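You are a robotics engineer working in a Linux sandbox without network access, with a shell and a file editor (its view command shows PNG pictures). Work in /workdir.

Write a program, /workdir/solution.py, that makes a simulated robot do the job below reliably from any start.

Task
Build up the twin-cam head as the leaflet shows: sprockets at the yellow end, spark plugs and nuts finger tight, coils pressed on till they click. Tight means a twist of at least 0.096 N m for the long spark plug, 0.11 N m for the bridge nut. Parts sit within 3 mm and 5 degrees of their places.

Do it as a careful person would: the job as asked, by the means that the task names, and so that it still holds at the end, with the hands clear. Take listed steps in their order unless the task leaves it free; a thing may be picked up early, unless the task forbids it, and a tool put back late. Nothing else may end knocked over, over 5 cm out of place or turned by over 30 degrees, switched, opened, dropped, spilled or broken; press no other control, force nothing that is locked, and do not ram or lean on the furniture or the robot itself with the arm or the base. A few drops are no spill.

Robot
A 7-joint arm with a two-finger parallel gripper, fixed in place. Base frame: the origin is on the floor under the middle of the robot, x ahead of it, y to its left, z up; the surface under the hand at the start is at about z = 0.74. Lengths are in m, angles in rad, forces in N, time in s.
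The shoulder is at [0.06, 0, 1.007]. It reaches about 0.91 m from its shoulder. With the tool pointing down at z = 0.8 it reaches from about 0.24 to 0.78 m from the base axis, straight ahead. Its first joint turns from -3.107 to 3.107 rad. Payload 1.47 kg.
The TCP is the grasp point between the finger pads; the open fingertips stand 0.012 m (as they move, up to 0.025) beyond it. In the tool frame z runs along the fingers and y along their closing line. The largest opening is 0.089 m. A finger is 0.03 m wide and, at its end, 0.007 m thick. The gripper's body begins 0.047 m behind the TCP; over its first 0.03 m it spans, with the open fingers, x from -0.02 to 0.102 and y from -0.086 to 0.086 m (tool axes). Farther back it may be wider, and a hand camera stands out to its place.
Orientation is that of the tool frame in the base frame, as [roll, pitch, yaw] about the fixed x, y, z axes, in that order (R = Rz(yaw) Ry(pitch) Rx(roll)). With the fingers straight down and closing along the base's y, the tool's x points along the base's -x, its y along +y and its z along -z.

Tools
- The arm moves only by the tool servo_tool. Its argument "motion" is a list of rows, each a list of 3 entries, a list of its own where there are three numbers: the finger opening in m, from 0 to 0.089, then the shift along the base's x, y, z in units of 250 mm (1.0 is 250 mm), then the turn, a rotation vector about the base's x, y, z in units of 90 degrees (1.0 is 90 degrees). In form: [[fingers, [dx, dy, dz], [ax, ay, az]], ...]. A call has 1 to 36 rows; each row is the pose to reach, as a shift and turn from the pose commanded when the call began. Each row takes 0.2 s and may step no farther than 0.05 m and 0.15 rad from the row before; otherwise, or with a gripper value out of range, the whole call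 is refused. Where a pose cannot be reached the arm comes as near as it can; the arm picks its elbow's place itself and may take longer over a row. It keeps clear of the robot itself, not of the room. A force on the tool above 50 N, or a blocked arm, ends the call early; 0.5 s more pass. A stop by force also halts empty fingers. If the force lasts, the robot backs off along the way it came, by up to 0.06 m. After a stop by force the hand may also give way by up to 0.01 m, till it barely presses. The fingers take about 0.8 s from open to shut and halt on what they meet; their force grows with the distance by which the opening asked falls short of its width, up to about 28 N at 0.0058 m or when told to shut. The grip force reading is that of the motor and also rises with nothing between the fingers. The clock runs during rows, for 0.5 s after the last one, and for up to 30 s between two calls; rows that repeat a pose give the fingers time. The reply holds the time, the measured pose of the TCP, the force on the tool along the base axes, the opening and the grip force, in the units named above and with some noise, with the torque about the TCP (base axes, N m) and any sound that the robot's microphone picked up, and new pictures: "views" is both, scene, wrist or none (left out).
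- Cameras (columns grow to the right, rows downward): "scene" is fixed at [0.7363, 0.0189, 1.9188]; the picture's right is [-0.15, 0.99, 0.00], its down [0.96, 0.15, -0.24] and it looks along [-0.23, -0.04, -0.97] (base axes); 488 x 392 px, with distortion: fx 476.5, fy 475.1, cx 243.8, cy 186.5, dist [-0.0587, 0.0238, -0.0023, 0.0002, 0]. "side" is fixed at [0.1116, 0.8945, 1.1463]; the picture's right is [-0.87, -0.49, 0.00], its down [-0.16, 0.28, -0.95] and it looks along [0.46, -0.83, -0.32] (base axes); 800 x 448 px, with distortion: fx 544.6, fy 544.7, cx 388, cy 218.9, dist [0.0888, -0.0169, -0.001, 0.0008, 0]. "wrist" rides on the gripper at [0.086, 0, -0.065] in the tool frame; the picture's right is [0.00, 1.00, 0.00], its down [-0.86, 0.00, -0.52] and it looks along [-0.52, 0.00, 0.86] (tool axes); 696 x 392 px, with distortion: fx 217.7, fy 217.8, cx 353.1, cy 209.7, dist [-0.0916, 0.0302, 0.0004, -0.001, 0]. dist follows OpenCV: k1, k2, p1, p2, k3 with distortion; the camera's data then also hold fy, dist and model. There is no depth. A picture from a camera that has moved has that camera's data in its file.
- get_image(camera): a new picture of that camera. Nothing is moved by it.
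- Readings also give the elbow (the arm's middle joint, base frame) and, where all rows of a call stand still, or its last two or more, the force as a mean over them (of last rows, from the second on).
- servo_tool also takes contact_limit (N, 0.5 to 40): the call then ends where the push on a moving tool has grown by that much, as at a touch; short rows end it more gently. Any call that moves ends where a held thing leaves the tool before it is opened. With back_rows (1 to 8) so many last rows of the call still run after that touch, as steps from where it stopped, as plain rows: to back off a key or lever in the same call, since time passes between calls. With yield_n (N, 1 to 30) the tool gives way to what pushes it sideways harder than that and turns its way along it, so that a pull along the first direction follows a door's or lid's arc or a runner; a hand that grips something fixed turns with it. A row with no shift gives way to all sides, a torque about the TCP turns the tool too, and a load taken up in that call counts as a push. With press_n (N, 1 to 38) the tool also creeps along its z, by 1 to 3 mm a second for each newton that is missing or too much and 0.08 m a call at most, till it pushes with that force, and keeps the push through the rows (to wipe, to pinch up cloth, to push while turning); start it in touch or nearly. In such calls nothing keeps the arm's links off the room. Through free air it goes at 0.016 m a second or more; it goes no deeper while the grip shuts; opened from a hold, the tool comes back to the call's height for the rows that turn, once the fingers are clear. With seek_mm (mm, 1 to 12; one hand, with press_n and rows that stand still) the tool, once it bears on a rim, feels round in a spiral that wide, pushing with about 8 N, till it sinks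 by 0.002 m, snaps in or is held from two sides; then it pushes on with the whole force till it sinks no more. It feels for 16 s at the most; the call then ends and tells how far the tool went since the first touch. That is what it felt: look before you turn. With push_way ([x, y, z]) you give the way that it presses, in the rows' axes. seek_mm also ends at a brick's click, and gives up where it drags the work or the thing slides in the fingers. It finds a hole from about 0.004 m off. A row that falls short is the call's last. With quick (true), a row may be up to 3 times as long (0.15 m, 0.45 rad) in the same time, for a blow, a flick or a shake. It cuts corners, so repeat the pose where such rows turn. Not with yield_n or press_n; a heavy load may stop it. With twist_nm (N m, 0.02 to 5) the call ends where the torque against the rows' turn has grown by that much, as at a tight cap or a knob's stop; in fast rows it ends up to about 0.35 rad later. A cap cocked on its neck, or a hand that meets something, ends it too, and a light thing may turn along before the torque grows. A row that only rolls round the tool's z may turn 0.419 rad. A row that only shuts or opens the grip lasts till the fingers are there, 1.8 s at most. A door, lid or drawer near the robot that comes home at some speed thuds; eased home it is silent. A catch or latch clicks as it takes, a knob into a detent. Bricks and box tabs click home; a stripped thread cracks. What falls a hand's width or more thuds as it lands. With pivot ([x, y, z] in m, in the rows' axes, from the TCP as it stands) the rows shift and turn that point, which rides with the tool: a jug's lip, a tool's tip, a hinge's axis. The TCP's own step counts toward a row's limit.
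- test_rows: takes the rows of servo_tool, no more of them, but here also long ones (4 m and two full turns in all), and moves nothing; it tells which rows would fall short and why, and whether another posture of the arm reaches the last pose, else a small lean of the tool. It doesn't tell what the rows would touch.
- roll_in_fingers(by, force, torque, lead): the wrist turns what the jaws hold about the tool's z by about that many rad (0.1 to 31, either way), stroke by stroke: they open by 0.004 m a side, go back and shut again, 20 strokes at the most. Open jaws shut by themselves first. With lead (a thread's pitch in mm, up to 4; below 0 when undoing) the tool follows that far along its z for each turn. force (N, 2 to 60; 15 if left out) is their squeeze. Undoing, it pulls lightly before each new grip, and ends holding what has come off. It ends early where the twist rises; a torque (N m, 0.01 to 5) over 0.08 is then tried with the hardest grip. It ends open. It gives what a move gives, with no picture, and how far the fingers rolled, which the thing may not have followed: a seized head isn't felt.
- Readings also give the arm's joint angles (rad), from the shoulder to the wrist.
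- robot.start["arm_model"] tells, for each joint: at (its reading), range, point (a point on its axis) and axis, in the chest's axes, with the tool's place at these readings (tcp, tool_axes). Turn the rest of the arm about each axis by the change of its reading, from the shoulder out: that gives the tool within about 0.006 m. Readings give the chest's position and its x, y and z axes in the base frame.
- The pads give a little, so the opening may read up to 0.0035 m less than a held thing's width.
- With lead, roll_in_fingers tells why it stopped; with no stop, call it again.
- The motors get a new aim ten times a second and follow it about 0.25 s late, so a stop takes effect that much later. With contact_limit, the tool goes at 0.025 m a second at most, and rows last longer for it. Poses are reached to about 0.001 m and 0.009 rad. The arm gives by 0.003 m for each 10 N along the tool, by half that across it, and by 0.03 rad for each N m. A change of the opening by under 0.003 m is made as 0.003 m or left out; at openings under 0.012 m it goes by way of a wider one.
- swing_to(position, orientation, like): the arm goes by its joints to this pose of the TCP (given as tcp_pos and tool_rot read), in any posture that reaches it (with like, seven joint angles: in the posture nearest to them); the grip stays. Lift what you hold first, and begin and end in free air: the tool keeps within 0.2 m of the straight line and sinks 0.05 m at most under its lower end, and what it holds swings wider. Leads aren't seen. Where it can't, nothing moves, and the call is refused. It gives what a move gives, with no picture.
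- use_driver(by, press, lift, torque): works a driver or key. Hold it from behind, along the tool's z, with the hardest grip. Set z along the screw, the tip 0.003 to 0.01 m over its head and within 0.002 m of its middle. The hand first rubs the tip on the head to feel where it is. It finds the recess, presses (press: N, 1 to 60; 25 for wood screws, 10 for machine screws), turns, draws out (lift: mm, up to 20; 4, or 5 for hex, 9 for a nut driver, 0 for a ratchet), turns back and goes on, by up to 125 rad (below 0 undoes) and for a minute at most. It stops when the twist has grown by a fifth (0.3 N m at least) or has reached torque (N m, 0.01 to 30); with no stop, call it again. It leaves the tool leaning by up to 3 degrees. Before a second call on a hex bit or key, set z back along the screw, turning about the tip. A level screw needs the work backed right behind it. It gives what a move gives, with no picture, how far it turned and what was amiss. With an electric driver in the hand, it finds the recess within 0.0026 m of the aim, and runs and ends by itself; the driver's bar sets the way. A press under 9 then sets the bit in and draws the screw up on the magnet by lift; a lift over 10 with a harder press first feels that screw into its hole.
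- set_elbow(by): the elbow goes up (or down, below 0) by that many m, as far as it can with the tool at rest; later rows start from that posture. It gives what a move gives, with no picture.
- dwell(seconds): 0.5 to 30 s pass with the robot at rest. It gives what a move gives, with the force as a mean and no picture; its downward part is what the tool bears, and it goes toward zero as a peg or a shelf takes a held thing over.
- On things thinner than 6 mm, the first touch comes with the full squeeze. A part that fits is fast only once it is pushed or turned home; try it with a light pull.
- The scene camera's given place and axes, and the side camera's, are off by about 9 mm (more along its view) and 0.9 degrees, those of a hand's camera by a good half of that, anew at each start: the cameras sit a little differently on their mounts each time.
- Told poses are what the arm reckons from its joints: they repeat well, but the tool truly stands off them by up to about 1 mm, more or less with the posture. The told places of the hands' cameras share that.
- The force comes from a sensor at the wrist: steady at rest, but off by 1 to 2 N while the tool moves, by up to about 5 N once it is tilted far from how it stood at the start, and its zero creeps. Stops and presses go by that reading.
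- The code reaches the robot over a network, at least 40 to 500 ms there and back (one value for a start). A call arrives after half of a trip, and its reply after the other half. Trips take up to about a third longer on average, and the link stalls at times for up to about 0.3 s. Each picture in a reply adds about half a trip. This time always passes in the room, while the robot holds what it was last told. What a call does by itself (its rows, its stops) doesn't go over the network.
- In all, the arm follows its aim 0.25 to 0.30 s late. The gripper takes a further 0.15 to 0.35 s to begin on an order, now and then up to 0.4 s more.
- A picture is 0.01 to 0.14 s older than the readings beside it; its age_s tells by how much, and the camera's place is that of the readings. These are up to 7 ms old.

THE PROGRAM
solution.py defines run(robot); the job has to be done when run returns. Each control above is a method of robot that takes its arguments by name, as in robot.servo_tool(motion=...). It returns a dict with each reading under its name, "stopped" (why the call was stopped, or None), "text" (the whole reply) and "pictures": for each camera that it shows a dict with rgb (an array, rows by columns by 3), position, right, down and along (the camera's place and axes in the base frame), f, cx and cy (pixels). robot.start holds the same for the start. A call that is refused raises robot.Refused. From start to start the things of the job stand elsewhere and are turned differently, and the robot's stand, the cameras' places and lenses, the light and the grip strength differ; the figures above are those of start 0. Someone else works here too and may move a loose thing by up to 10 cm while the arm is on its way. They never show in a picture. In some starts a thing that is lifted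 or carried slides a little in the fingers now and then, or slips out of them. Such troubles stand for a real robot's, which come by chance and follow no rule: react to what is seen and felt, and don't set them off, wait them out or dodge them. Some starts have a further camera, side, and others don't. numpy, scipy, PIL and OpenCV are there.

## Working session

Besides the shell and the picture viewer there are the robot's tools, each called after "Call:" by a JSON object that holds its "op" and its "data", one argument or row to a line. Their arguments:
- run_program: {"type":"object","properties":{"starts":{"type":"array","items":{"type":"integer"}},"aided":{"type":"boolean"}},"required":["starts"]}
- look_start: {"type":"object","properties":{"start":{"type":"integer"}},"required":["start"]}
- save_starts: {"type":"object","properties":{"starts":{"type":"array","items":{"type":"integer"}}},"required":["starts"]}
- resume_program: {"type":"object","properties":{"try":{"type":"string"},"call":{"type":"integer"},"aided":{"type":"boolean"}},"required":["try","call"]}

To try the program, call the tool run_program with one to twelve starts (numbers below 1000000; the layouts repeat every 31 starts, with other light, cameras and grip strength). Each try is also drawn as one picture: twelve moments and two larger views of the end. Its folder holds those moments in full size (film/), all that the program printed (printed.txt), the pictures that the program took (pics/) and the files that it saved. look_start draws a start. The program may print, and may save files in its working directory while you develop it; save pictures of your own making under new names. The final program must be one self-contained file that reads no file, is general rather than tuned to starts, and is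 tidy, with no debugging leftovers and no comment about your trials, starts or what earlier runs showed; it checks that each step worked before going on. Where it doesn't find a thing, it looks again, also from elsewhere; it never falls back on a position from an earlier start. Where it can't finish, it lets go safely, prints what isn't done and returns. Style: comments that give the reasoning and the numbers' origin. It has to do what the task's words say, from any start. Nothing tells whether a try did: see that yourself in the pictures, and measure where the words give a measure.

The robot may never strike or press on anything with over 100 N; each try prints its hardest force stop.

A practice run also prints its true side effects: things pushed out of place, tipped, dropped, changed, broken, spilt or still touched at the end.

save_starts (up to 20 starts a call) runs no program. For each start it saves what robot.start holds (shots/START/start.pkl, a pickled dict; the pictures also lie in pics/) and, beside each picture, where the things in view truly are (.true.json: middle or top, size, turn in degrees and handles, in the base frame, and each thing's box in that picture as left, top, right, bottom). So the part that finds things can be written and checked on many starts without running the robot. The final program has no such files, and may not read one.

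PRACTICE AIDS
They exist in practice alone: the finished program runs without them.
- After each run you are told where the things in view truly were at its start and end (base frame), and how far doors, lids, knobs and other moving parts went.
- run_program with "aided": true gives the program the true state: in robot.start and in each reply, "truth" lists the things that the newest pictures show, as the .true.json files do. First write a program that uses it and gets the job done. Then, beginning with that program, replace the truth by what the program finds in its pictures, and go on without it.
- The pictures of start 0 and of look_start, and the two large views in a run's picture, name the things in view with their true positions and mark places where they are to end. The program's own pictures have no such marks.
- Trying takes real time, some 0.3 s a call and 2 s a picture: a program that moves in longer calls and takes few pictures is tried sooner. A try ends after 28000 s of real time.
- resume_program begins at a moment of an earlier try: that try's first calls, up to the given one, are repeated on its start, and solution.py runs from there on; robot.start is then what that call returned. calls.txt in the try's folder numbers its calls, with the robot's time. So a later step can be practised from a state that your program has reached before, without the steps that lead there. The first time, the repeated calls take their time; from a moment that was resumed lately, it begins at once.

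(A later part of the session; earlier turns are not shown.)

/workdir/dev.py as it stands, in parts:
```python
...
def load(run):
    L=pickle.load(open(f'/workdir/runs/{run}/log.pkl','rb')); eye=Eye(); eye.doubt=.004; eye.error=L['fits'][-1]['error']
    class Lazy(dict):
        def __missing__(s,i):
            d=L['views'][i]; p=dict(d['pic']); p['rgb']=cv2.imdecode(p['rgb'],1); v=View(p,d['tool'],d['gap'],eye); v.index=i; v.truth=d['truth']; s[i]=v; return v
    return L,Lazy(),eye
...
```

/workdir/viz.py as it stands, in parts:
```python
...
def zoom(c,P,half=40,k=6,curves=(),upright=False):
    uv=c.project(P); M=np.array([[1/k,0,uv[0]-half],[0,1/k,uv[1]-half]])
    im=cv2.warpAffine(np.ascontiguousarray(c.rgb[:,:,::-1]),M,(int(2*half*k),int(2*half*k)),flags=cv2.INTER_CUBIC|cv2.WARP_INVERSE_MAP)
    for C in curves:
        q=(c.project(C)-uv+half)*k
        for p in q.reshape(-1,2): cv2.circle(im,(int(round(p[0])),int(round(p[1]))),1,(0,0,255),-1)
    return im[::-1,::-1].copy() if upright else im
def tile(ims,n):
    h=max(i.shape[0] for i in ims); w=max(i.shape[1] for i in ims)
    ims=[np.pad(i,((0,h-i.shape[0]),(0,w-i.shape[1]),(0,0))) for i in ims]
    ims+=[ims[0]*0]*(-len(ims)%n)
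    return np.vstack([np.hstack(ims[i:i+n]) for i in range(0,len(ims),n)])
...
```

```bash
cd /workdir && cat src/g_job.py dev.py lg.sh exp1.py build.sh
```

```text
# ---------------------------------------------------------------- the job

class Builder(Planner):
    def __init__(self, arm):
        super().__init__(arm)
        self.held = self.grip = None

    def look_closely(self, thing):
        """Finds the thing anew, as somebody may have moved it, and returns the close pictures."""
        kind, point = thing.kind, thing.pose[:3, 3]
        views = [self.look_at(point, range_=0.22 if kind in (INLET, EXHAUST) else 0.18)]
        lift = (thing.pose[2, 3] - self.table) / MM - kind.rest
        plan = Plan(views, self.table, point[:2] - 0.2, point[:2] + 0.2)
        near = norm(plan.grid - point[:2], axis=-1) < 0.02
        if not plan.match(kind, near, round(lift), most=1):
            raise Trouble(f"the {kind.name} is no longer where it was")
        if kind.loose[2] > 1:               # it may lie on something: look from both sides for its height and slope
            views += [self.look_at(point, Z + 0.6 * s * thing.level[:3, 1], 0.2) for s in (-1, 1)]
        self.refit(thing, views, 8)
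        return views

    def refit(self, thing, views, start):
        T, share = fit(thing.kind, thing.pose, views, axes=thing.level, obstacles=self.obstacles(thing), start=start)
        if share < 0.4:
            raise Trouble(f"the {thing.kind.name} does not look as expected")
        thing.pose = turned_to_connector(T, views) if thing.part is COIL else T

    def take(self, thing, grip, views):
        arm = self.arm
        self.travel(thing.pose @ grip.tool @ shift(z=-60))
        arm.open((grip.width + grip.spare) * MM)
        if views:
            view = arm.look()
            if fit(thing.kind, thing.pose, [view], axes=thing.level, obstacles=self.obstacles(thing), start=3)[1] < 0.3:
                raise Trouble(f"the {thing.kind.name} has been moved")
            thing.pose = fit(thing.kind, thing.pose, views + [view], axes=thing.level, obstacles=self.obstacles(thing), start=2)[0]
        tool = thing.pose @ grip.tool
        arm.move(tool @ shift(z=-45), speed=0.1)
        if arm.feel(tool):
            raise Trouble(f"the fingers touched something beside the {thing.kind.name}")
        arm.settle(tool)
        arm.shut()
        if not -3 < arm.gap / MM - grip.width < 3:
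            gap = arm.gap / MM
            arm.open((grip.width + grip.spare) * MM)
            raise Trouble(f"the fingers shut to {gap:.0f} mm on the {thing.kind.name}")
        self.things.remove(thing)
        self.hold(thing, grip)

    def hold(self, thing, grip):
        self.held, self.grip = thing, grip
        self.carried = apply(inv(grip.tool), thing.part.hull)

    def let_go(self, by):
        self.arm.open(self.arm.gap + by * MM)
        self.held = self.carried = None

    def back_off(self, by=70):
        self.arm.move(self.arm.tool @ shift(z=-30), climb(self.arm.tool @ shift(z=-30), self.arm.tool[2, 3] + by * MM)[-1], speed=0.12)

    def put_down(self, goal):
        arm, thing, grip = self.arm, self.held, self.grip
        self.carry(raised(goal @ grip.tool, 12))
        arm.feel(raised(goal @ grip.tool, -4), force=4)
        thing.pose = arm.tool @ inv(grip.tool)
        self.let_go(grip.spare)
        self.things.append(thing)
        self.back_off()

    def fetch(self, seat):
        """Ends with a thing for the seat in the hand; one that lies badly is first moved to a handier place."""
        things = [thing for thing in self.things if thing.part is seat.part]
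        if not things:
            raise Trouble(f"no {seat.part.name} is in sight")
        things.sort(key=lambda thing: apart(thing.pose, self.head.pose @ seat.pose))
        thing = next((thing for thing in things if self.mounting_grip(thing, seat)), None)
        if thing is None:
            thing = next((thing for thing in things if any(self.picks(thing, grips_for(thing)))), things[0])
        for _ in range(5):
            views = self.look_closely(thing)
            grip = self.mounting_grip(thing, seat)
            if grip:
                return self.take(thing, grip, views)
            grip, goal = self.moving_grip(thing, seat)
            self.take(thing, grip, views)
            self.put_down(goal)
        raise Trouble(f"the {thing.kind.name} does not come to lie well")

    def check_head(self):
        view = self.look_at(self.head.pose[:3, 3], range_=0.24)
        T, share = fit(HEAD, self.head.pose, [view], loose=(2, 2, 0.3, 0, 0, 1), obstacles=self.obstacles(), start=3)
        return view

    def check_grip(self, view):
        """Things may slide between the pads: along the fingers, across them, and round the closing line."""
        kind, tool = self.held.kind, self.arm.tool
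        T, share = fit(kind, tool @ inv(self.grip.tool), [view], loose=(2, 0.5, 2, 0, 3, 0), axes=tool @ shift(z=TIP - 8), start=5)

    def insert(self, seat):
        """Lowers the held thing onto its seat by touch; where it stops on a rim, the hand feels round for the way in."""
        arm = self.arm
        T = self.way_onto(seat, self.grip)
        self.check_grip(self.carry(raised(self.head.pose @ T @ self.grip.tool, seat.entry + 10)))
        goal = self.head.pose @ T @ self.grip.tool
        arm.move(raised(goal, seat.entry + 6), speed=0.08)
        arm.feel(raised(goal, seat.entry + 3), raised(goal, -5))
        if arm.tool[2, 3] - goal[2, 3] > 0.002:
            arm.stay(2, press_n=8, seek_mm=4, push_way=[0, 0, -1])
            arm.feel(raised(arm.tool, -5 - (arm.tool[2, 3] - goal[2, 3]) / MM))
        height = (arm.tool[2, 3] - goal[2, 3]) / MM
        if height > 2.5:
            arm.move(raised(goal, seat.entry + 20), speed=0.08)
            raise Trouble(f"the {seat.part.name} stops {height:.0f} mm short of its seat")
        return T

    def free_sector(self, centre, gap):
        """Where a stroke can begin (as a twist) and how long it can be, in sixths of a turn for the sake of a nut's flats."""
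        twists = np.arange(-152, 153, 4) * DEG
        solids = self.obstacles()
        clear = [self.room(centre @ turn(Z, a - twist(centre)), gap, solids)[0] > -0.0005 for a in twists]
        runs = twists[np.flatnonzero(np.diff(np.r_[0, clear, 0])).reshape(-1, 2) - (0, 1)]
        if not len(runs):
            raise Trouble("there is no room to turn the fingers")
        low, high = max(runs, key=lambda run: run[1] - run[0] - abs(run.mean()) / 100)
        return low, high

    def screw(self, torque, expected):
        """Rolls the held plug or nut down its thread (both have a pitch of 1.25 mm) till the twist is reached."""
        arm, gap = self.arm, self.grip.width + 6
        self.held = self.carried = None
        arm.holding = False
        top, rolled = arm.tool.copy(), 0.0

        def at(angle, rolled):
            return raised(top, -rolled * 1.25 / (2 * np.pi)) @ turn(Z, angle - twist(top))

        while rolled < 1.5 * expected:
            low, high = self.free_sector(at(0, rolled + 5), gap)
            now = twist(arm.tool)
            first = low + (now - low) % (np.pi / 3)
            if high - first < 0.7:
                first = low
            stroke = min(high - first, 5.3)
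            back = [at(a, rolled) for a in np.linspace(now, first, int(abs(now - first) / 0.4) + 2)[1:]]
            if rolled + stroke < expected - 2.5:
                ahead = [at(first + a, rolled + a) for a in np.linspace(0, stroke, int(stroke / 0.4) + 2)[1:]]
                poses = [arm.tool] + back + back[-1:] * 2 + ahead + ahead[-1:]
                openings = [gap * MM] * (len(back) + 2) + [0] * (len(ahead) + 2)
                stopped = arm.send(poses, arm.tool, openings, quick=True)
                rolled += stroke
            else:
                arm.send([arm.tool] + back + back[-1:], arm.tool, [gap * MM] * (len(back) + 2), quick=True)
                stopped = arm.note(arm.robot.roll_in_fingers(by=float(stroke if stroke < 2.7 else 12), lead=1.25, torque=torque))
                arm.opening = arm.gap
                rolled += float(arm.reply["fingers rolled"])
                if stopped and "torque" in stopped:
                    return rolled
        raise Trouble("the thread does not come tight")

    def press_on(self, seat, T):
        """Takes the loose coil by its head, turns the connector to the inlet side and presses it home."""
        arm = self.arm
        coil = Thing(STANDING_COIL, self.head.pose @ T)
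        point = apply(coil.pose, 0.03 * Z)
        views = [self.look_at(point, self.head.pose[:3, :3] @ way, 0.17) for way in ((0, -0.7, 1), (0.6, 0.5, 1), (-0.6, 0.5, 1))]
        coil.pose = turned_to_connector(fit(COIL, coil.pose, views, loose=(2, 2, 10, 2, 2, 0), obstacles=self.obstacles(), start=8)[0], views)
        goal = self.head.pose @ seat.pose
        goal[2, 3] = coil.pose[2, 3]
        now = goal @ turn(Z, heading(coil.pose) - heading(goal))
        grip = min(grips_for(coil), key=lambda grip: 9 * grip.cost + max(abs(twist(P @ grip.tool)) for P in (now, goal)))
        self.travel(raised(now @ grip.tool, 45))
        arm.open((grip.width + 16) * MM)
        arm.look()
        if arm.feel(now @ grip.tool):
            raise Trouble("the fingers touched the coil's top")
        arm.shut()
        arm.move(*arc(arm.tool, goal @ grip.tool))
        arm.look()
        for force in (10, 20, 30, 38):
            arm.stay(10, press_n=force)
            arm.look()
        self.let_go(12)
        return inv(self.head.pose) @ arm.tool @ inv(grip.tool)

    def mount(self, seat):
        self.fetch(seat)
        T = self.insert(seat)
        part = seat.part
        if part is PLUG:
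            self.screw(0.15, 24.8)
            T = raised(T, -5)
        elif part is NUT:
            self.screw(0.17, 37.5)
            T = raised(T, -7.5)
        else:
            self.let_go(seat.release)
        self.back_off()
        if part is COIL:
            self.mounted.append(Thing(part, T))
            T = self.press_on(seat, T)
            self.mounted.pop()
            self.back_off()
        self.mounted.append(Thing(part, T))
        view = self.check_head()
        fit(part, self.head.pose @ T, [view], loose=(1, 1, 1, 0, 0, 0), obstacles=self.obstacles(), start=4)

    def recover(self):
        if self.held and self.arm.holding:
            self.put_down(self.way_aside(self.held, self.grip))
        self.held = self.carried = None
        self.arm.move(*climb(self.arm.tool, self.table + 0.29))
        self.take_stock(self.sweep())

    def survey(self):
        views = self.sweep()
        self.calibrate(views)
        self.take_stock(views)


def run(robot):
    builder = Builder(Arm(robot))
    builder.survey()
    for seat in SEATS:
        for attempt in range(3):
            try:
                builder.mount(seat)
                break
            except Trouble as trouble:
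                print(f"{seat.part.name}: {trouble}")
                builder.recover()
        else:
            return
"""development harness: logs views and fits"""
import sys,pickle,time,traceback
sys.path.insert(0,'/workdir')
import numpy as np, core, cv2
from core import *
np.set_printoptions(precision=4,suppress=True,linewidth=170)
LOG=dict(views=[],fits=[]); F=None
def log(*a):
    print(*a,file=F,flush=True)
def caller():
    f=sys._getframe(2)
    while f.f_code.co_name in('look','move','g','look_at','<listcomp>','travel'): f=f.f_back
    return f.f_code.co_name
def install(robot):
    global F
    F=open('log.txt','w')
    look0=Arm.view
    def look(self):
        v=look0(self); v.index=len(LOG['views']); p=dict(self.reply['pictures']['wrist']); p['rgb']=cv2.imencode('.png',p['rgb'])[1]
        LOG['views'].append(dict(pic=p,tool=v.tool,gap=v.gap,truth=self.reply.get('truth'),time=self.reply['time'],q=self.reply['joint angles'],who=caller(),error=self.eye.error.copy()))
        log('  look',v.index,caller(),round(self.reply['time']),v.tool[:3,3],'q',np.round(self.reply['joint angles'],2)); return v
    Arm.view=look
    fit0=core.fit
    def fit(kind,T,views,**k):
        T2,share=fit0(kind,T,views,**k); who=sys._getframe(1).f_code.co_name
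        LOG['fits'].append(dict(kind=[n for n,v in vars(core).items() if v is kind][0],T0=T.copy(),T=T2.copy(),views=[v.index for v in views],share=share,who=who,k={a:b for a,b in k.items() if a!='carried'},error=views[0].eye.error.copy()))
        if who!='take_stock': log('  fit',len(LOG['fits'])-1,who,kind.name,[v.index for v in views],T2[:3,3],'d',np.round((T2-T)[:3,3]*1000,1),np.round(spin(T,T2)/DEG,1),'share',round(share,2))
        return T2,share
    core.fit=fit
    note0=Arm.note
    def note(self,r):
        if r['stopped'] or 'out of reach' in r['text'] or 'heard' in r['text']:
            log('  stop',sys._getframe(2).f_code.co_name,round(r['time']),r['tcp_pos'],'F',r['wrist_force'],'g',r['finger_gap'],r['stopped'],extra(r))
        return note0(self,r)
    Arm.note=note
    sw=robot.swing_to
    def swing_to(**k):
        try: return sw(**k)
        except robot.Refused as e: log('  REFUSED',e,np.round(k['position'],3),np.round(k['like'],2)); raise
    robot.swing_to=swing_to
def extra(o):
    return [l[:200] for l in o['text'].split('\n') if l.split(':')[0] not in ('time','tcp_pos','tool_rot','wrist_force','ft_torque','finger_gap','grasp_force','joint angles','elbow','chest position','chest axes',"joints allow a turn about the tool's z of") and not (o['stopped'] and o['stopped'] in l)]
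def save():
    pickle.dump(LOG,open('log.pkl','wb'))
def load(run):
    L=pickle.load(open(f'/workdir/runs/{run}/log.pkl','rb')); eye=Eye(); eye.doubt=.004; eye.error=L['fits'][-1]['error']
    class Lazy(dict):
        def __missing__(s,i):
            d=L['views'][i]; p=dict(d['pic']); p['rgb']=cv2.imdecode(p['rgb'],1); v=View(p,d['tool'],d['gap'],eye); v.index=i; v.truth=d['truth']; s[i]=v; return v
    return L,Lazy(),eye
def offline(run,views=range(10)):
    L,V,eye=load(run)
    class FakeArm: pass
    a=FakeArm(); a.eye=eye; a.gap=.089; a.tool=V[0].tool; b=Builder(a)
    T=[f for f in L['fits'] if f['who']=='calibrate'][-1]['T']; b.table=T[2,3]-.08
    b.head=Thing(HEAD,b.yellow_end_first(T,[V[i] for i in range(10)]))
    if views: b.take_stock([V[i] for i in views])
    return b,L,V
def trace(cls,*names):
    for n in names:
        def wrapit(f,n=n):
            def g(self,*a,**k):
                t=time.time(); arm=getattr(self,'arm',self); lab=''
                if a and hasattr(a[0],'part'): lab=a[0].part.name+' '+str(np.round(a[0].pose[:3,3],4))
                if n=='take': T=a[0].pose@a[1].tool; lab+=f' z{np.round(T[:3,2],2)} twist {twist(T)/DEG:.0f} mounts {a[1].mounts}'
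                if n in('mount','take','recover','put_down'): log('>>',n,lab,round(arm.reply['time']))
                try: r=f(self,*a,**k)
                except Trouble as e:
                    if n in('mount','recover'): log('!! TROUBLE',n,e)
                    raise
                if n=='take_stock':
                    for th in self.things: log('   ',th.kind.name,th.pose[:3,3],round(heading(th.pose@inv(th.kind.stance))/DEG))
                if n=='calibrate': log('eye',arm.eye.error,'table',round(self.table,4),'head',self.head.pose[:3,3],round(heading(self.head.pose)/DEG,2))
                if n in('shut','insert','screw','stay') and (n!='stay' or 'press_n' in k): log('  ',n,k or '',arm.tool[:3,3],'gap',arm.gap,'F',arm.reply['wrist_force'],'T',arm.reply['ft_torque'],r if n=='screw' else '',extra(arm.reply))
                if n=='mount': log('   real',round(time.time()-t))
                return r
            return g
        setattr(cls,n,wrapit(getattr(cls,n)))
def main(robot,job=None):
    install(robot); trace(Builder,'mount','take','recover','put_down','take_stock','calibrate','insert','screw'); trace(Arm,'shut','stay')
    try: (job or core.run)(robot)
    finally: save()
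#!/bin/bash
# lg.sh run from to
sed -n "${2:-1},${3:-\$}p" runs/$1/log.txt | sed -e 's/ q \[.*//' -e "s/stopped in row [0-9]*: the force on the tool changed.*/touch/" -e "s/'mean force: [^]]*]'//" -e 's/  */ /g' | grep -v "look [0-9]* sweep" | cut -c1-200
from dev import *
def settle(b,th):
    T=th.pose.copy(); part=th.part
    if part is BRIDGE:
        F=th.level; th.pose=pose(T[:3,3],Z*heading(F))@inv(F)@T; th.pose[2,3]=b.table+.009; return
    a=th.axis; goal=Z*np.sign(a[2]) if abs(a[2])>.7 else unit(a*(1,1,0)); w=np.cross(a,goal)
    th.pose=pose(rotation=unit(w)*np.arcsin(min(norm(w),1)))@T; th.pose[:3,3]=T[:3,3]; th.pose[2,3]=b.table+{TAPPET:.0135,NUT:.0062,PLUG:.008}[part]
def shots(b,th,tag):
    v=b.look_at(th.pose[:3,3],range_=.18); P=th.pose[:3,3]
    if th.part is NUT:
        m=Plan([v],b.table,P[:2]-.06,P[:2]+.06).match(NUT,most=1)
        if m: th.pose[:2,3]=m[0][1][:2,3]
    else:
        t=min((t for t in b.arm.reply['truth'] if th.kind.name.split()[-1] in t['name']),key=lambda t:norm(np.array(t['centre'])-P)); log('truth',t)
        th.pose[:2,3]=t['centre'][:2]
    vs=[v]+[b.look_at(th.pose[:3,3],Z+.7*np.array([np.cos(a),np.sin(a),0]),.15) for a in (bearing(th.pose)+np.array([.6,2.2,-1.6]))]
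    LOG.setdefault('fallen',[]).append(dict(tag=tag,part=th.kind.name,pose=th.pose.copy(),views=[v.index for v in vs])); log('FALLEN',tag,th.pose[:3,3],th.axis,[v.index for v in vs])
def lay(b,th,up,tag,views=None):
    grip,goal=b.moving_grip(th,None,up); log('missing',b.righting(th,grip,up)[1]/DEG)
    b.take(th,grip,views); b.put_down(goal); settle(b,th); shots(b,th,tag)
def attempt(b,f,*a):
    try: f(*a)
    except Trouble as e:
        log('!! TROUBLE',e); b.held=b.carried=None; b.arm.move(*climb(b.arm.tool,1.03))
def near(b,part): return sorted([t for t in b.things if t.part is part],key=lambda t:abs(apart(t.pose,pose(SHOULDER))-.58))
def job(robot):
    b=Builder(Arm(robot)); b.survey()
    if abs(robot.start['tcp_pos'][1]-.1796)<1e-3:
        for s in (SEATS[0],SEATS[-2]): attempt(b,b.mount,s)
        def turn2(th,n,tag):
            lay(b,th,X,tag+' side',b.look_closely(th))
            if n>1: lay(b,th,-Z,tag+' down')
        for part in (TAPPET,NUT):
            ths=near(b,part)
            attempt(b,turn2,ths[0],2,part.name); attempt(b,turn2,ths[1],1,part.name)
        th=near(b,BRIDGE)[0]; attempt(b,lambda:lay(b,th,Y,'bridge side',b.look_closely(th)))
        def plug():
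            th=near(b,PLUG)[0]; vs=b.look_closely(th)
            g=next(b.picks(th,[g for g in grips_for(th) if g.tool[2,2]>-.9 and g.tool[2,0]<0])); b.take(th,g,vs)
            tool=pose((.55,-.47,0),Z*-.7)@DOWN@turn(Y,58*DEG); tool[2,3]=b.table+.003-apply(tool,np.vstack([*hand_points(24),b.carried]))[:,2].min()
            b.put_down(tool@inv(g.tool)); settle(b,th); shots(b,th,'plug')
        attempt(b,plug)
        LOG['sweep2']=[v.index for v in b.sweep()]
    else:
        for s in [SEATS[i] for i in (1,10,11,13,16,17,19)]: attempt(b,b.mount,s)
def run(robot): main(robot,job)
#!/bin/sh
cd /workdir && cat src/[a-z]_*.py > core.py
```

```bash
cd /workdir && cat viz.py t5.py && ls runs runs/015_start0 && ./lg.sh 015_start0 | sed -n 1,140p
```

```text
from lib1 import *
def ortho(c,o,ax,ay,w,h,res=.00025,grid=.01):
    # picture of the plane through o spanned by ax (right), ay (up)
    xs=np.arange(-w/2,w/2+1e-9,res); ys=np.arange(h/2,-h/2-1e-9,-res)
    P=np.array(o)+xs[None,:,None]*np.array(ax)+ys[:,None,None]*np.array(ay)
    uv=c.project(P).astype(np.float32)
    im=cv2.remap(np.ascontiguousarray(c.rgb[:,:,::-1]),uv[...,0],uv[...,1],cv2.INTER_CUBIC)
    if grid:
        for x in np.arange(-int(w/2/grid),int(w/2/grid)+1)*grid:
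            for y in np.arange(-int(h/2/grid),int(h/2/grid)+1)*grid:
                p=(int(round((x+w/2)/res)),int(round((h/2-y)/res)))
                cv2.drawMarker(im,p,(0,0,255) if abs(x)<1e-6 or abs(y)<1e-6 else (0,255,255),cv2.MARKER_CROSS,5,1)
    return im
def zoom(c,P,half=40,k=6,curves=(),upright=False):
    uv=c.project(P); M=np.array([[1/k,0,uv[0]-half],[0,1/k,uv[1]-half]])
    im=cv2.warpAffine(np.ascontiguousarray(c.rgb[:,:,::-1]),M,(int(2*half*k),int(2*half*k)),flags=cv2.INTER_CUBIC|cv2.WARP_INVERSE_MAP)
    for C in curves:
        q=(c.project(C)-uv+half)*k
        for p in q.reshape(-1,2): cv2.circle(im,(int(round(p[0])),int(round(p[1]))),1,(0,0,255),-1)
    return im[::-1,::-1].copy() if upright else im
def tile(ims,n):
    h=max(i.shape[0] for i in ims); w=max(i.shape[1] for i in ims)
    ims=[np.pad(i,((0,h-i.shape[0]),(0,w-i.shape[1]),(0,0))) for i in ims]
    ims+=[ims[0]*0]*(-len(ims)%n)
    return np.vstack([np.hstack(ims[i:i+n]) for i in range(0,len(ims),n)])
def circle(c,r,n=48):
    t=np.arange(n)*2*np.pi/n; return np.array(c)+r*np.c_[np.cos(t),np.sin(t),0*t]
from dev import *
import viz
L,V,eye=load('014_start0')
ims=[]
for a,b,P in ((119,120,(.3624,.2013)),(123,124,(.4251,.2915)),(127,128,(.347,.4029)),(131,132,(.5114,.3231))):
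    # hole centre in both views -> triangulate
    rays=[]
    for i in (a,b):
        v=V[i]; uv=v.project(np.array([*P,.7523])); g=v.maps[0].astype(np.float32)
        y,x=np.mgrid[-7:8,-7:8]; u0=np.rint(uv).astype(int)
        for _ in range(3):
            w=g[u0[1]+y,u0[0]+x]; m=np.clip(.25-w,0,None)*(x*x+y*y<42); c=u0+np.array([(m*x).sum(),(m*y).sum()])/m.sum(); u0=np.rint(c).astype(int)
        rays.append((v,c))
    r=least_squares(lambda p:np.concatenate([v.project(p)-c for v,c in rays]),[*P,.7523],x_scale=.001); print(r.x,r.fun)
    C=r.x
    for i in (a,b):
        cur=[viz.circle(C,.004,24),viz.circle([*C[:2],.7415],.0085,40),viz.circle(C,.0075,12)]
        ims.append(viz.zoom(V[i],C-[0,0,.004],half=20,k=8,curves=cur))
cv2.imwrite('v/a.png',viz.tile(ims,4))
runs:
003_start0
004_start0
005_start0
006_start0
007_start0
008_start0
009_start0
010_start0
011_start0
011_start1
011_start10
011_start3
011_start4
011_start6
011_start7
011_start8
012_start0
013_start8
014_start0
015_start0
015_start1

runs/015_start0:
calls.txt
film
film.png
log.pkl
log.txt
pics
printed.txt
solution.py
 look 10 calibrate 37 [ 0.5746 -0.0495 0.9505]
 look 11 calibrate 41 [ 0.5742 -0.0511 0.9496]
 look 12 calibrate 46 [ 0.5749 -0.0502 0.9503]
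 look 13 calibrate 50 [ 0.5749 -0.051 0.9502]
 fit 0 calibrate head [10, 11, 12, 13] [ 0.5696 -0.0506 0.82 ] d [ 0. -0.1 0. ] [ 0. 0. -0.2] share 0.96
 look 14 calibrate 59 [ 0.5664 -0.0904 0.9398]
 look 15 calibrate 64 [ 0.5294 -0.0468 0.9397]
 look 16 calibrate 68 [ 0.5749 -0.0105 0.9398]
 fit 1 calibrate head [10, 11, 12, 13, 14, 15, 16, 2, 3, 6, 7] [ 0.5697 -0.0506 0.8209] d [0.1 0. 0.9] [0. 0. 0.2] share 0.97
eye [-0.0001 0.0004 0.0003 -0.0133 0.0024 -0.0012] table 0.7409 head [ 0.5697 -0.0506 0.8209] -90.05
 leaflet [0.7725 0.0365 0.7409] 0
 tray [0.639 0.248 0.7409] 90
 cradle [ 0.656 -0.31 0.7409] 90
 rack [ 0.442 -0.3055 0.7409] -101
 inlet camshaft [ 0.613 -0.312 0.7847] -90
 exhaust camshaft [ 0.7032 -0.3118 0.7848] -90
 bridge [0.4763 0.194 0.7522] 170
 bridge [0.4364 0.1216 0.7523] 164
 coil [ 0.3613 -0.3198 0.7535] -82
 coil [ 0.4224 -0.4455 0.7624] 118
 spark plug [ 0.449 -0.2727 0.7889] 0
 spark plug [ 0.4608 -0.2139 0.789 ] 0
 tappet [0.5205 0.4361 0.7539] 0
 tappet [0.5948 0.4195 0.7539] 0
 tappet [0.7227 0.4492 0.7539] 0
 tappet [0.7476 0.33 0.7535] 0
 tappet [0.5324 0.255 0.754 ] 0
 tappet [0.7388 0.2433 0.7535] 0
 tappet [ 0.3986 -0.0143 0.7538] 0
 tappet [ 0.6949 -0.0377 0.7536] 0
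 nut [0.3621 0.2019 0.7469] 0
 nut [0.3475 0.4027 0.747 ] 0
 nut [0.5118 0.3231 0.747 ] 0
 nut [0.4251 0.2919 0.7469] 0
>> mount spark plug [-0.04 0. 0.033] 68
 look 17 look_closely 92 [ 0.4237 -0.1796 0.8626]
 fit 42 refit spark plug [17] [ 0.4609 -0.2139 0.7889] d [ 0.1 0. -0. ] [-0.1 0. 0. ] share 0.79
>> take spark plug [ 0.4609 -0.2139 0.7889] z[-0. -0.01 -1. ] twist 2 mounts True 92
 look 18 take 97 [ 0.4611 -0.2133 0.8754]
 fit 43 take spark plug [18] [ 0.4615 -0.2141 0.7889] d [ 0.6 -0.2 -0.1] [ 0.2 -0. -0. ] share 0.92
 fit 44 take spark plug [17, 18] [ 0.461 -0.2138 0.7887] d [ 0. 0.1 -0.2] [ 0.3 0.1 -0. ] share 0.88
 shut [ 0.461 -0.2142 0.8155] gap 0.0104 F [0.1, -0.2, 0.0] T [0.05, 0.01, 0.0] []
 look 19 carry 110 [ 0.57 -0.0106 0.9275]
 fit 45 check_grip spark plug [19] [ 0.5702 -0.0105 0.9013] d [ 0.1 0. -0.2] [0. 0.5 0. ] share 0.17
 stop feel 114 [0.5701, -0.0104, 0.8805] F [0.4, -0.4, 0.2] g 0.0104 touch
 insert [ 0.5701 -0.0104 0.8805] gap 0.0104 F [0.4, -0.4, 0.2] T [0.12, 0.05, 0.01] []
 stop g 175 [0.5699, -0.0108, 0.8757] F [-0.3, -0.3, 0.2] g 0.0164 the twist at the wrist rose to the torque asked for [, 'fingers rolled: 4.416', 'strokes: 4']
 screw [ 0.5699 -0.0108 0.8757] gap 0.0164 F [-0.3, -0.3, 0.2] T [0.04, -0.05, 0.0] 24.884939157633077 [, 'fingers rolled: 4.416', 'strokes: 4']
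 look 20 check_head 182 [ 0.5293 -0.0466 0.9604]
 fit 46 check_head head [20] [ 0.5694 -0.0503 0.8209] d [-0.2 0.3 -0. ] [0. 0. 0.] share 0.98
 fit 47 mount spark plug [20] [ 0.5695 -0.0102 0.8487] d [-0.2 0.4 -0.2] [0. 0. 0.] share 1.0
 real 102
>> mount coil [-0.04 0. 0.096] 182
 look 21 look_closely 190 [ 0.3963 -0.4153 0.8427]
 look 22 look_closely 192 [ 0.4348 -0.3936 0.8554]
 look 23 look_closely 197 [ 0.3618 -0.4338 0.8502]
 fit 48 refit coil [21, 22, 23] [ 0.423 -0.446 0.7622] d [ 0.6 -0.5 -0.2] [-1.2 -0.3 -1. ] share 0.73
>> take coil [ 0.423 -0.446 0.7622] z[ 0.23 -0.46 -0.86] twist 11 mounts True 197
 look 24 take 202 [ 0.4116 -0.4245 0.8311]
 fit 49 take coil [24] [ 0.4233 -0.446 0.7614] d [ 0.3 0. -0.8] [-1.3 -0.9 0.6] share 0.66
 fit 50 take coil [21, 22, 23, 24] [ 0.4232 -0.4459 0.7623] d [0.2 0.1 0.1] [-0.7 -0.5 0.6] share 0.65
 shut [ 0.4263 -0.4515 0.7798] gap 0.022 F [0.2, -0.7, 0.3] T [0.07, -0.02, -0.01] []
 look 25 carry 219 [ 0.5774 -0.0273 0.945 ]
 fit 51 check_grip coil [25] [ 0.5694 -0.0104 0.9468] d [-0.4 0.2 -0.2] [ 0.6 0.3 -0. ] share 0.85
 insert [ 0.5772 -0.0275 0.9098] gap 0.022 F [0.1, -0.2, -1.4] T [0.01, 0.01, 0.06] []
 look 26 press_on 235 [ 0.5014 -0.0099 0.9898]
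 look 27 press_on 238 [ 0.5552 -0.0533 1.0132]
 look 28 press_on 242 [0.5556 0.0334 1.0126]
 fit 52 press_on coil [26, 27, 28] [ 0.57 -0.0107 0.8965] d [ 0.3 -0.1 -20.4] [-0.1 -1.6 -0. ] share 0.41
 look 29 press_on 247 [ 0.5694 -0.0106 0.9957]
 shut [ 0.5695 -0.0107 0.9506] gap 0.0364 F [-0.1, -0.2, 0.5] T [0.07, 0.0, -0.01] []
 look 30 press_on 254 [ 0.5698 -0.0105 0.9505]
 stay {'press_n': 10} [ 0.5701 -0.0106 0.9504] gap 0.032 F [-3.8, -0.3, 10.1] T [0.05, 0.31, 0.01] []
 look 31 press_on 258 [ 0.5701 -0.0106 0.9504]
 stay {'press_n': 20} [ 0.5711 -0.0107 0.9501] gap 0.032 F [-6.9, -0.2, 20.3] T [0.11, 0.44, 0.01] []
 look 32 press_on 261 [ 0.5711 -0.0107 0.9501]
 stop stay 264 [0.5712, -0.0106, 0.9488] F [-14.5, 0.1, 29.8] g 0.032 None [, 'heard: snap']
 stay {'press_n': 30} [ 0.5712 -0.0106 0.9488] gap 0.032 F [-14.5, 0.1, 29.8] T [0.11, 0.31, 0.01] [, 'heard: snap']
 look 33 press_on 264 [ 0.5712 -0.0106 0.9488]
 stay {'press_n': 38} [ 0.5738 -0.0106 0.9402] gap 0.032 F [-10.9, -0.6, 34.5] T [0.13, -0.03, 0.04] []
 look 34 press_on 268 [ 0.5738 -0.0106 0.9401]
 look 35 check_head 276 [ 0.5445 -0.0822 0.9607]
 fit 53 check_head head [35] [ 0.5697 -0.0506 0.8209] d [0.1 0. 0. ] [ 0. 0. -0.1] share 0.87
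 fit 54 mount coil [35] [ 0.5744 -0.0102 0.8863] d [-0. 0.1 0. ] [-0. -0. 0.] share 0.17
 real 102
 look 36 look_closely 284 [0.4971 0.2352 0.8339]
 fit 55 refit tappet [36] [0.5327 0.2551 0.754 ] d [ 0.3 0. -0. ] [0. 0. 0.] share 0.98
missing 1.9999999999999472
>> take tappet [0.5327 0.2551 0.754 ] z[-0.5 -0. -0.87] twist 24 mounts False 284
 look 37 take 291 [0.5753 0.2558 0.8286]
 fit 56 take tappet [37] [0.5336 0.2546 0.754 ] d [ 0.9 -0.5 0. ] [0. 0. 0.] share 0.58
 fit 57 take tappet [36, 37] [0.5329 0.255 0.7537] d [ 0.1 -0.1 -0.2] [0. 0. 0.] share 0.77
 shut [0.5454 0.255 0.7763] gap 0.028 F [-0.2, -0.2, 0.2] T [0.05, -0.05, -0.01] []
>> put_down 299
 look 38 carry 306 [0.4116 0.3522 0.7807]
 stop feel 308 [0.4123, 0.3521, 0.7677] F [-0.1, 0.1, -0.1] g 0.0276 touch
 look 39 shots 315 [0.4001 0.3395 0.8341]
truth {'name': 'bucket tappet', 'centre': [0.428, 0.369, 0.754], 'size': [0.028, 0.028, 0.026], 'yaw': 134.0, 'tilt': 90, 'foot_top_z': [0.735, 0.773]}
 look 40 shots 318 [0.3997 0.3662 0.8122]
 look 41 shots 322 [0.4183 0.3316 0.805 ]
 look 42 shots 329 [0.4028 0.3598 0.8133]
FALLEN tappet side [0.428 0.369 0.7544] [-0.7085 -0.7057 0. ] [39, 40, 41, 42]
missing 14.000000000000027
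>> take tappet [0.428 0.369 0.7544] z[-0.18 -0.18 -0.97] twist 0 mounts False 329
 shut [0.4329 0.3739 0.7748] gap 0.0276 F [0.0, -0.4, 0.2] T [0.03, -0.05, 0.0] []
>> put_down 342
 look 43 carry 353 [ 0.4188 -0.5148 0.7803]
 stop feel 355 [0.4184, -0.5149, 0.7677] F [0.2, -0.2, 0.2] g 0.0276 touch
 look 44 shots 365 [ 0.4122 -0.4855 0.8336]
```

```bash
cd /workdir && cat > t6.py <<'EOF'
from dev import *
import viz
L,V,eye=load('015_start0')
ims=[]
P=np.array([.5697,-.0106,.92])
for i in (26,27,28,29,30,33,34,35):
    ims.append(viz.zoom(V[i],P,half=70,k=2.6))
cv2.imwrite('v/a.png',viz.tile(ims,4))
for i in (26,30,33,35,36,44):
    print(i,[t for t in V[i].truth if 'coil' in t['name'] or 'plug' in t['name']])
EOF
python t6.py
```

```text
26 [{'name': 'long spark plug', 'centre': [0.57, -0.01, 0.848], 'size': [0.019, 0.019, 0.082], 'yaw': -66.0, 'tilt': 0, 'foot_top_z': [0.807, 0.889]}, {'name': 'long spark plug', 'centre': [0.45, -0.272, 0.788], 'size': [0.019, 0.019, 0.082], 'yaw': -101.0, 'tilt': 0, 'foot_top_z': [0.747, 0.829]}, {'name': 'pencil coil', 'centre': [0.362, -0.318, 0.76], 'size': [0.032, 0.043, 0.094], 'yaw': -170.0, 'tilt': 87, 'foot_top_z': [0.736, 0.784]}, {'name': 'pencil coil', 'centre': [0.563, -0.011, 0.895], 'size': [0.032, 0.043, 0.094], 'yaw': -88.0, 'tilt': 0, 'foot_top_z': [0.848, 0.942]}]
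30 [{'name': 'long spark plug', 'centre': [0.57, -0.01, 0.848], 'size': [0.019, 0.019, 0.082], 'yaw': -66.0, 'tilt': 0, 'foot_top_z': [0.807, 0.889]}, {'name': 'long spark plug', 'centre': [0.45, -0.272, 0.788], 'size': [0.019, 0.019, 0.082], 'yaw': -101.0, 'tilt': 0, 'foot_top_z': [0.747, 0.829]}, {'name': 'pencil coil', 'centre': [0.362, -0.318, 0.76], 'size': [0.032, 0.043, 0.094], 'yaw': -170.0, 'tilt': 87, 'foot_top_z': [0.736, 0.784]}, {'name': 'pencil coil', 'centre': [0.564, -0.01, 0.895], 'size': [0.032, 0.043, 0.094], 'yaw': -89.0, 'tilt': 0, 'foot_top_z': [0.848, 0.942]}]
33 [{'name': 'long spark plug', 'centre': [0.57, -0.01, 0.848], 'size': [0.019, 0.019, 0.082], 'yaw': -66.0, 'tilt': 0, 'foot_top_z': [0.807, 0.889]}, {'name': 'long spark plug', 'centre': [0.45, -0.272, 0.788], 'size': [0.019, 0.019, 0.082], 'yaw': -101.0, 'tilt': 0, 'foot_top_z': [0.747, 0.829]}, {'name': 'pencil coil', 'centre': [0.362, -0.318, 0.76], 'size': [0.032, 0.043, 0.094], 'yaw': -170.0, 'tilt': 87, 'foot_top_z': [0.736, 0.784]}, {'name': 'pencil coil', 'centre': [0.564, -0.01, 0.894], 'size': [0.032, 0.043, 0.094], 'yaw': -90.0, 'tilt': 1, 'foot_top_z': [0.846, 0.941]}]
35 [{'name': 'long spark plug', 'centre': [0.57, -0.01, 0.848], 'size': [0.019, 0.019, 0.082], 'yaw': -66.0, 'tilt': 0, 'foot_top_z': [0.807, 0.889]}, {'name': 'long spark plug', 'centre': [0.45, -0.272, 0.788], 'size': [0.019, 0.019, 0.082], 'yaw': -101.0, 'tilt': 0, 'foot_top_z': [0.747, 0.829]}, {'name': 'pencil coil', 'centre': [0.362, -0.318, 0.76], 'size': [0.032, 0.043, 0.094], 'yaw': -170.0, 'tilt': 87, 'foot_top_z': [0.736, 0.784]}, {'name': 'pencil coil', 'centre': [0.564, -0.01, 0.894], 'size': [0.032, 0.043, 0.094], 'yaw': -90.0, 'tilt': 0, 'foot_top_z': [0.847, 0.941]}]
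36 [{'name': 'long spark plug', 'centre': [0.57, -0.01, 0.848], 'size': [0.019, 0.019, 0.082], 'yaw': -66.0, 'tilt': 0, 'foot_top_z': [0.807, 0.889]}, {'name': 'long spark plug', 'centre': [0.45, -0.272, 0.788], 'size': [0.019, 0.019, 0.082], 'yaw': -101.0, 'tilt': 0, 'foot_top_z': [0.747, 0.829]}, {'name': 'pencil coil', 'centre': [0.362, -0.318, 0.76], 'size': [0.032, 0.043, 0.094], 'yaw': -170.0, 'tilt': 87, 'foot_top_z': [0.736, 0.784]}, {'name': 'pencil coil', 'centre': [0.564, -0.01, 0.894], 'size': [0.032, 0.043, 0.094], 'yaw': -90.0, 'tilt': 0, 'foot_top_z': [0.847, 0.941]}]
44 []
```

View /workdir/v/a.png

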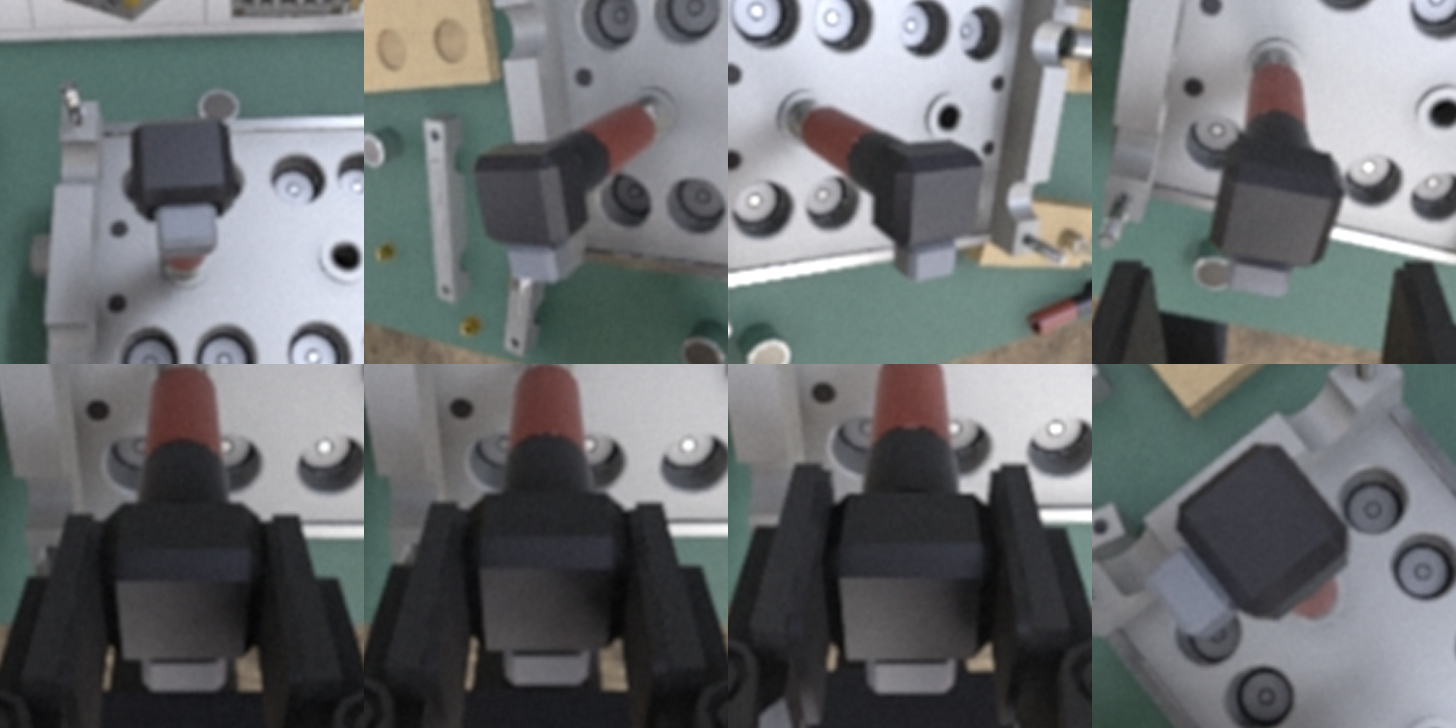

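```bash
cd /workdir && ./lg.sh 015_start1 | sed -n 8,30p; ./lg.sh 015_start1 | tail -62; cat > t6.py <<'EOF'
from dev import *
import viz
L,V,eye=load('015_start1')
ims=[]
print([t for t in V[50].truth if 'coil' in t['name']])
P=np.array([.377,-.318,.799])
for i in (50,51,52,53):
    ims.append(viz.zoom(V[i],P,half=70,k=2.6))
cv2.imwrite('v/a.png',viz.tile(ims,4))
EOF
python t6.py
```

```text
 look 16 calibrate 78 [0.5211 0.041 0.9392]
 fit 1 calibrate head [10, 11, 12, 13, 14, 15, 16, 1, 2, 3, 6, 7, 8] [0.5202 0.0004 0.8211] d [-0.1 0.1 1. ] [ 0. 0. -0.4] share 0.96
eye [ 0.0027 -0.0025 0.0077 -0.008 0.0035 0.0053] table 0.7411 head [0.5202 0.0004 0.8211] -89.98
 leaflet [ 0.7515 -0.038 0.7411] -2
 tray [0.589 0.2995 0.7411] 90
 cradle [ 0.547 -0.336 0.7411] 91
 rack [ 0.3835 -0.286 0.7411] -87
 inlet camshaft [ 0.5034 -0.3385 0.784 ] -88
 exhaust camshaft [ 0.6857 -0.4111 0.7707] 140
 bridge [0.4337 0.2662 0.752 ] 7
 bridge [0.389 0.0455 0.7519] 102
 coil [ 0.3199 -0.3915 0.7519] -122
 coil [ 0.3852 -0.3199 0.8058] 180
 spark plug [ 0.3803 -0.2507 0.7889] 0
 spark plug [ 0.3766 -0.1906 0.789 ] 0
 tappet [0.3469 0.4253 0.7537] 0
 tappet [0.6316 0.4809 0.7539] 0
 tappet [0.7157 0.4253 0.7538] 0
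 tappet [0.3709 0.3387 0.7538] 0
 tappet [0.7089 0.1547 0.7537] 0
 tappet [0.6983 0.0115 0.7537] 0
 tappet [0.4669 0.1569 0.7538] 0
 tappet [0.3292 0.1764 0.7538] 0
>> mount bridge [0.092 0. 0.0385] 340
 look 38 look_closely 352 [0.4005 0.2426 0.832 ]
 fit 53 refit bridge [38] [0.4333 0.2659 0.7522] d [-0.5 -0.3 0.2] [ 0. 0. -0.1] share 1.0
>> take bridge [0.4333 0.2659 0.7522] z[ 0. -0. -1.] twist 29 mounts True 352
 look 39 take 358 [0.4333 0.2659 0.8367]
 fit 54 take bridge [39] [0.434 0.2658 0.7522] d [ 0.7 -0.1 -0. ] [ 0. 0. -0.] share 1.0
 fit 55 take bridge [38, 39] [0.4336 0.2659 0.752 ] d [ 0.4 -0.1 -0.2] [ 0. 0. -0.] share 1.0
 shut [0.4338 0.2661 0.7757] gap 0.0179 F [-0.3, -0.3, 0.3] T [0.07, -0.08, 0.01] []
 look 40 carry 377 [ 0.5203 -0.0909 0.9256]
 fit 56 check_grip bridge [40] [ 0.5204 -0.0911 0.9018] d [-0. -0.2 0.2] [ 0. -0.4 -0. ] share 0.77
 stop feel 381 [0.5206, -0.092, 0.8835] F [0.1, -0.2, 0.2] g 0.0179 touch
 insert [ 0.5206 -0.092 0.8835] gap 0.0179 F [0.1, -0.2, 0.2] T [0.04, -0.01, 0.0] []
 look 41 check_head 389 [0.4796 0.0006 0.9605]
 fit 57 check_head head [41] [0.5202 0.0001 0.821 ] d [ 0. -0.3 -0.1] [ 0. 0. -0.] share 0.92
 fit 58 mount bridge [41] [ 0.5199 -0.0918 0.8599] d [-0.4 -0.2 0.3] [0. 0. 0.] share 0.76
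 real 44
>> mount nut [ 0.092 -0.0685 0.0632] 389
 look 42 look_closely 399 [0.4293 0.3357 0.8259]
 fit 59 refit nut [42] [0.4596 0.361 0.7469] d [-0.3 -0.4 -0.1] [0. 0. 0.] share 0.94
>> take nut [0.4596 0.361 0.7469] z[ 0. -0. -1.] twist -18 mounts True 399
 look 43 take 404 [0.4595 0.361 0.8315]
 fit 60 take nut [43] [0.46 0.3611 0.7468] d [ 0.4 0.1 -0.1] [0. 0. 0.] share 0.95
 fit 61 take nut [42, 43] [0.4598 0.361 0.7466] d [ 0.2 0. -0.2] [0. 0. 0.] share 0.98
 shut [0.4597 0.3611 0.7709] gap 0.0128 F [0.0, -0.6, 0.2] T [0.11, -0.02, 0.0] []
 look 44 carry 422 [ 0.4522 -0.091 0.9218]
 fit 62 check_grip nut [44] [ 0.4521 -0.091 0.897 ] d [-0. 0. -0.8] [ 0.2 0.2 -0. ] share 0.92
 stop feel 426 [0.451, -0.0916, 0.9084] F [-2.7, -1.5, 1.4] g 0.0131 touch
 insert [ 0.451 -0.0916 0.9084] gap 0.0131 F [-2.7, -1.5, 1.4] T [0.09, 0.01, 0.0] []
 stop g 564 [0.4513, -0.0919, 0.9018] F [0.0, -0.4, 0.0] g 0.0211 the twist at the wrist rose to the torque asked for [, 'fingers rolled: 0.017', 'strokes: 2']
 screw [ 0.4513 -0.0919 0.9018] gap 0.0211 F [0.0, -0.4, 0.0] T [0.08, 0.0, -0.01] 37.724885755960095 [, 'fingers rolled: 0.017', 'strokes: 2']
 look 45 check_head 572 [0.4806 0.0003 0.9604]
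 fit 63 check_head head [45] [0.5202 0.0005 0.8211] d [-0. 0.1 0. ] [ 0. 0. -0.] share 0.95
 fit 64 mount nut [45] [ 0.4518 -0.0916 0.8768] d [ 0. 0. -0.] [0. 0. 0.] share 0.0
 real 233
>> mount nut [0.092 0.0685 0.0632] 572
 look 46 look_closely 580 [0.4424 0.386 0.8268]
 fit 65 refit nut [46] [0.4701 0.4153 0.7469] d [-0.5 -0.4 -0.1] [0. 0. 0.] share 0.98
>> take nut [0.4701 0.4153 0.7469] z[ 0. -0. -1.] twist -15 mounts True 580
 look 47 take 585 [0.4696 0.4155 0.8314]
 fit 66 take nut [47] [0.4706 0.4156 0.7469] d [ 0.5 0.3 -0.1] [0. 0. 0.] share 0.95
 fit 67 take nut [46, 47] [0.4703 0.4154 0.7466] d [ 0.2 0. -0.3] [0. 0. 0.] share 0.97
 shut [0.4703 0.4151 0.7708] gap 0.0147 F [0.0, -0.2, 0.1] T [0.06, -0.02, -0.02] []
 look 48 carry 604 [ 0.5889 -0.0911 0.9212]
 fit 68 check_grip nut [48] [ 0.5888 -0.0912 0.8962] d [ 0. -0.1 -1. ] [ 0.2 0.4 -0. ] share 0.9
 stop feel 606 [0.5887, -0.0913, 0.9082] F [0.3, -0.6, 0.5] g 0.0131 touch
 insert [ 0.5887 -0.0913 0.9082] gap 0.0131 F [0.3, -0.6, 0.5] T [0.08, 0.04, 0.01] []
 stop g 861 [0.5888, -0.0912, 0.8985] F [0.1, -0.1, 0.3] g 0.0227 the twist at the wrist rose to the torque asked for [, 'fingers rolled: 0.349', 'strokes: 2']
 screw [ 0.5888 -0.0912 0.8985] gap 0.0227 F [0.1, -0.1, 0.3] T [0.05, 0.01, -0.02] 48.72630088462118 [, 'fingers rolled: 0.349', 'strokes: 2']
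 look 49 check_head 870 [0.4801 0.0007 0.961 ]
 fit 69 check_head head [49] [0.5201 0.0005 0.821 ] d [-0.2 0.1 -0. ] [ 0. 0. -0.1] share 0.92
 fit 70 mount nut [49] [ 0.588 -0.0907 0.8759] d [-0.7 0.8 -0.8] [0. 0. 0.] share 0.45
 real 419
>> mount coil [0.04 0. 0.096] 870
 look 50 look_closely 878 [ 0.3877 -0.3474 0.8916]
 look 51 look_closely 883 [ 0.3474 -0.241 0.869 ]
 look 52 look_closely 891 [ 0.3577 -0.3648 0.8989]
 fit 71 refit coil [50, 51, 52] [ 0.3846 -0.3178 0.8006] d [-0.6 2.1 -5.2] [-0.6 -0.4 -0. ] share 0.54
>> take coil [ 0.3846 -0.3178 0.8006] z[ 0.02 0.01 -1. ] twist -45 mounts True 891
 look 53 take 898 [ 0.382 -0.3186 0.9148]
 fit 72 take coil [53] [ 0.3849 -0.3205 0.7995] d [ 0.3 -2.7 -1.1] [-0.3 1.1 -0. ] share 0.29
!! TROUBLE mount the coil has been moved
!! TROUBLE the coil has been moved
[{'name': 'pencil coil', 'centre': [0.377, -0.318, 0.799], 'size': [0.032, 0.043, 0.094], 'yaw': -86.0, 'tilt': 0, 'foot_top_z': [0.752, 0.846]}, {'name': 'pencil coil', 'centre': [0.325, -0.395, 0.754], 'size': [0.032, 0.043, 0.094], 'yaw': 58.0, 'tilt': 86, 'foot_top_z': [0.735, 0.773]}]
```

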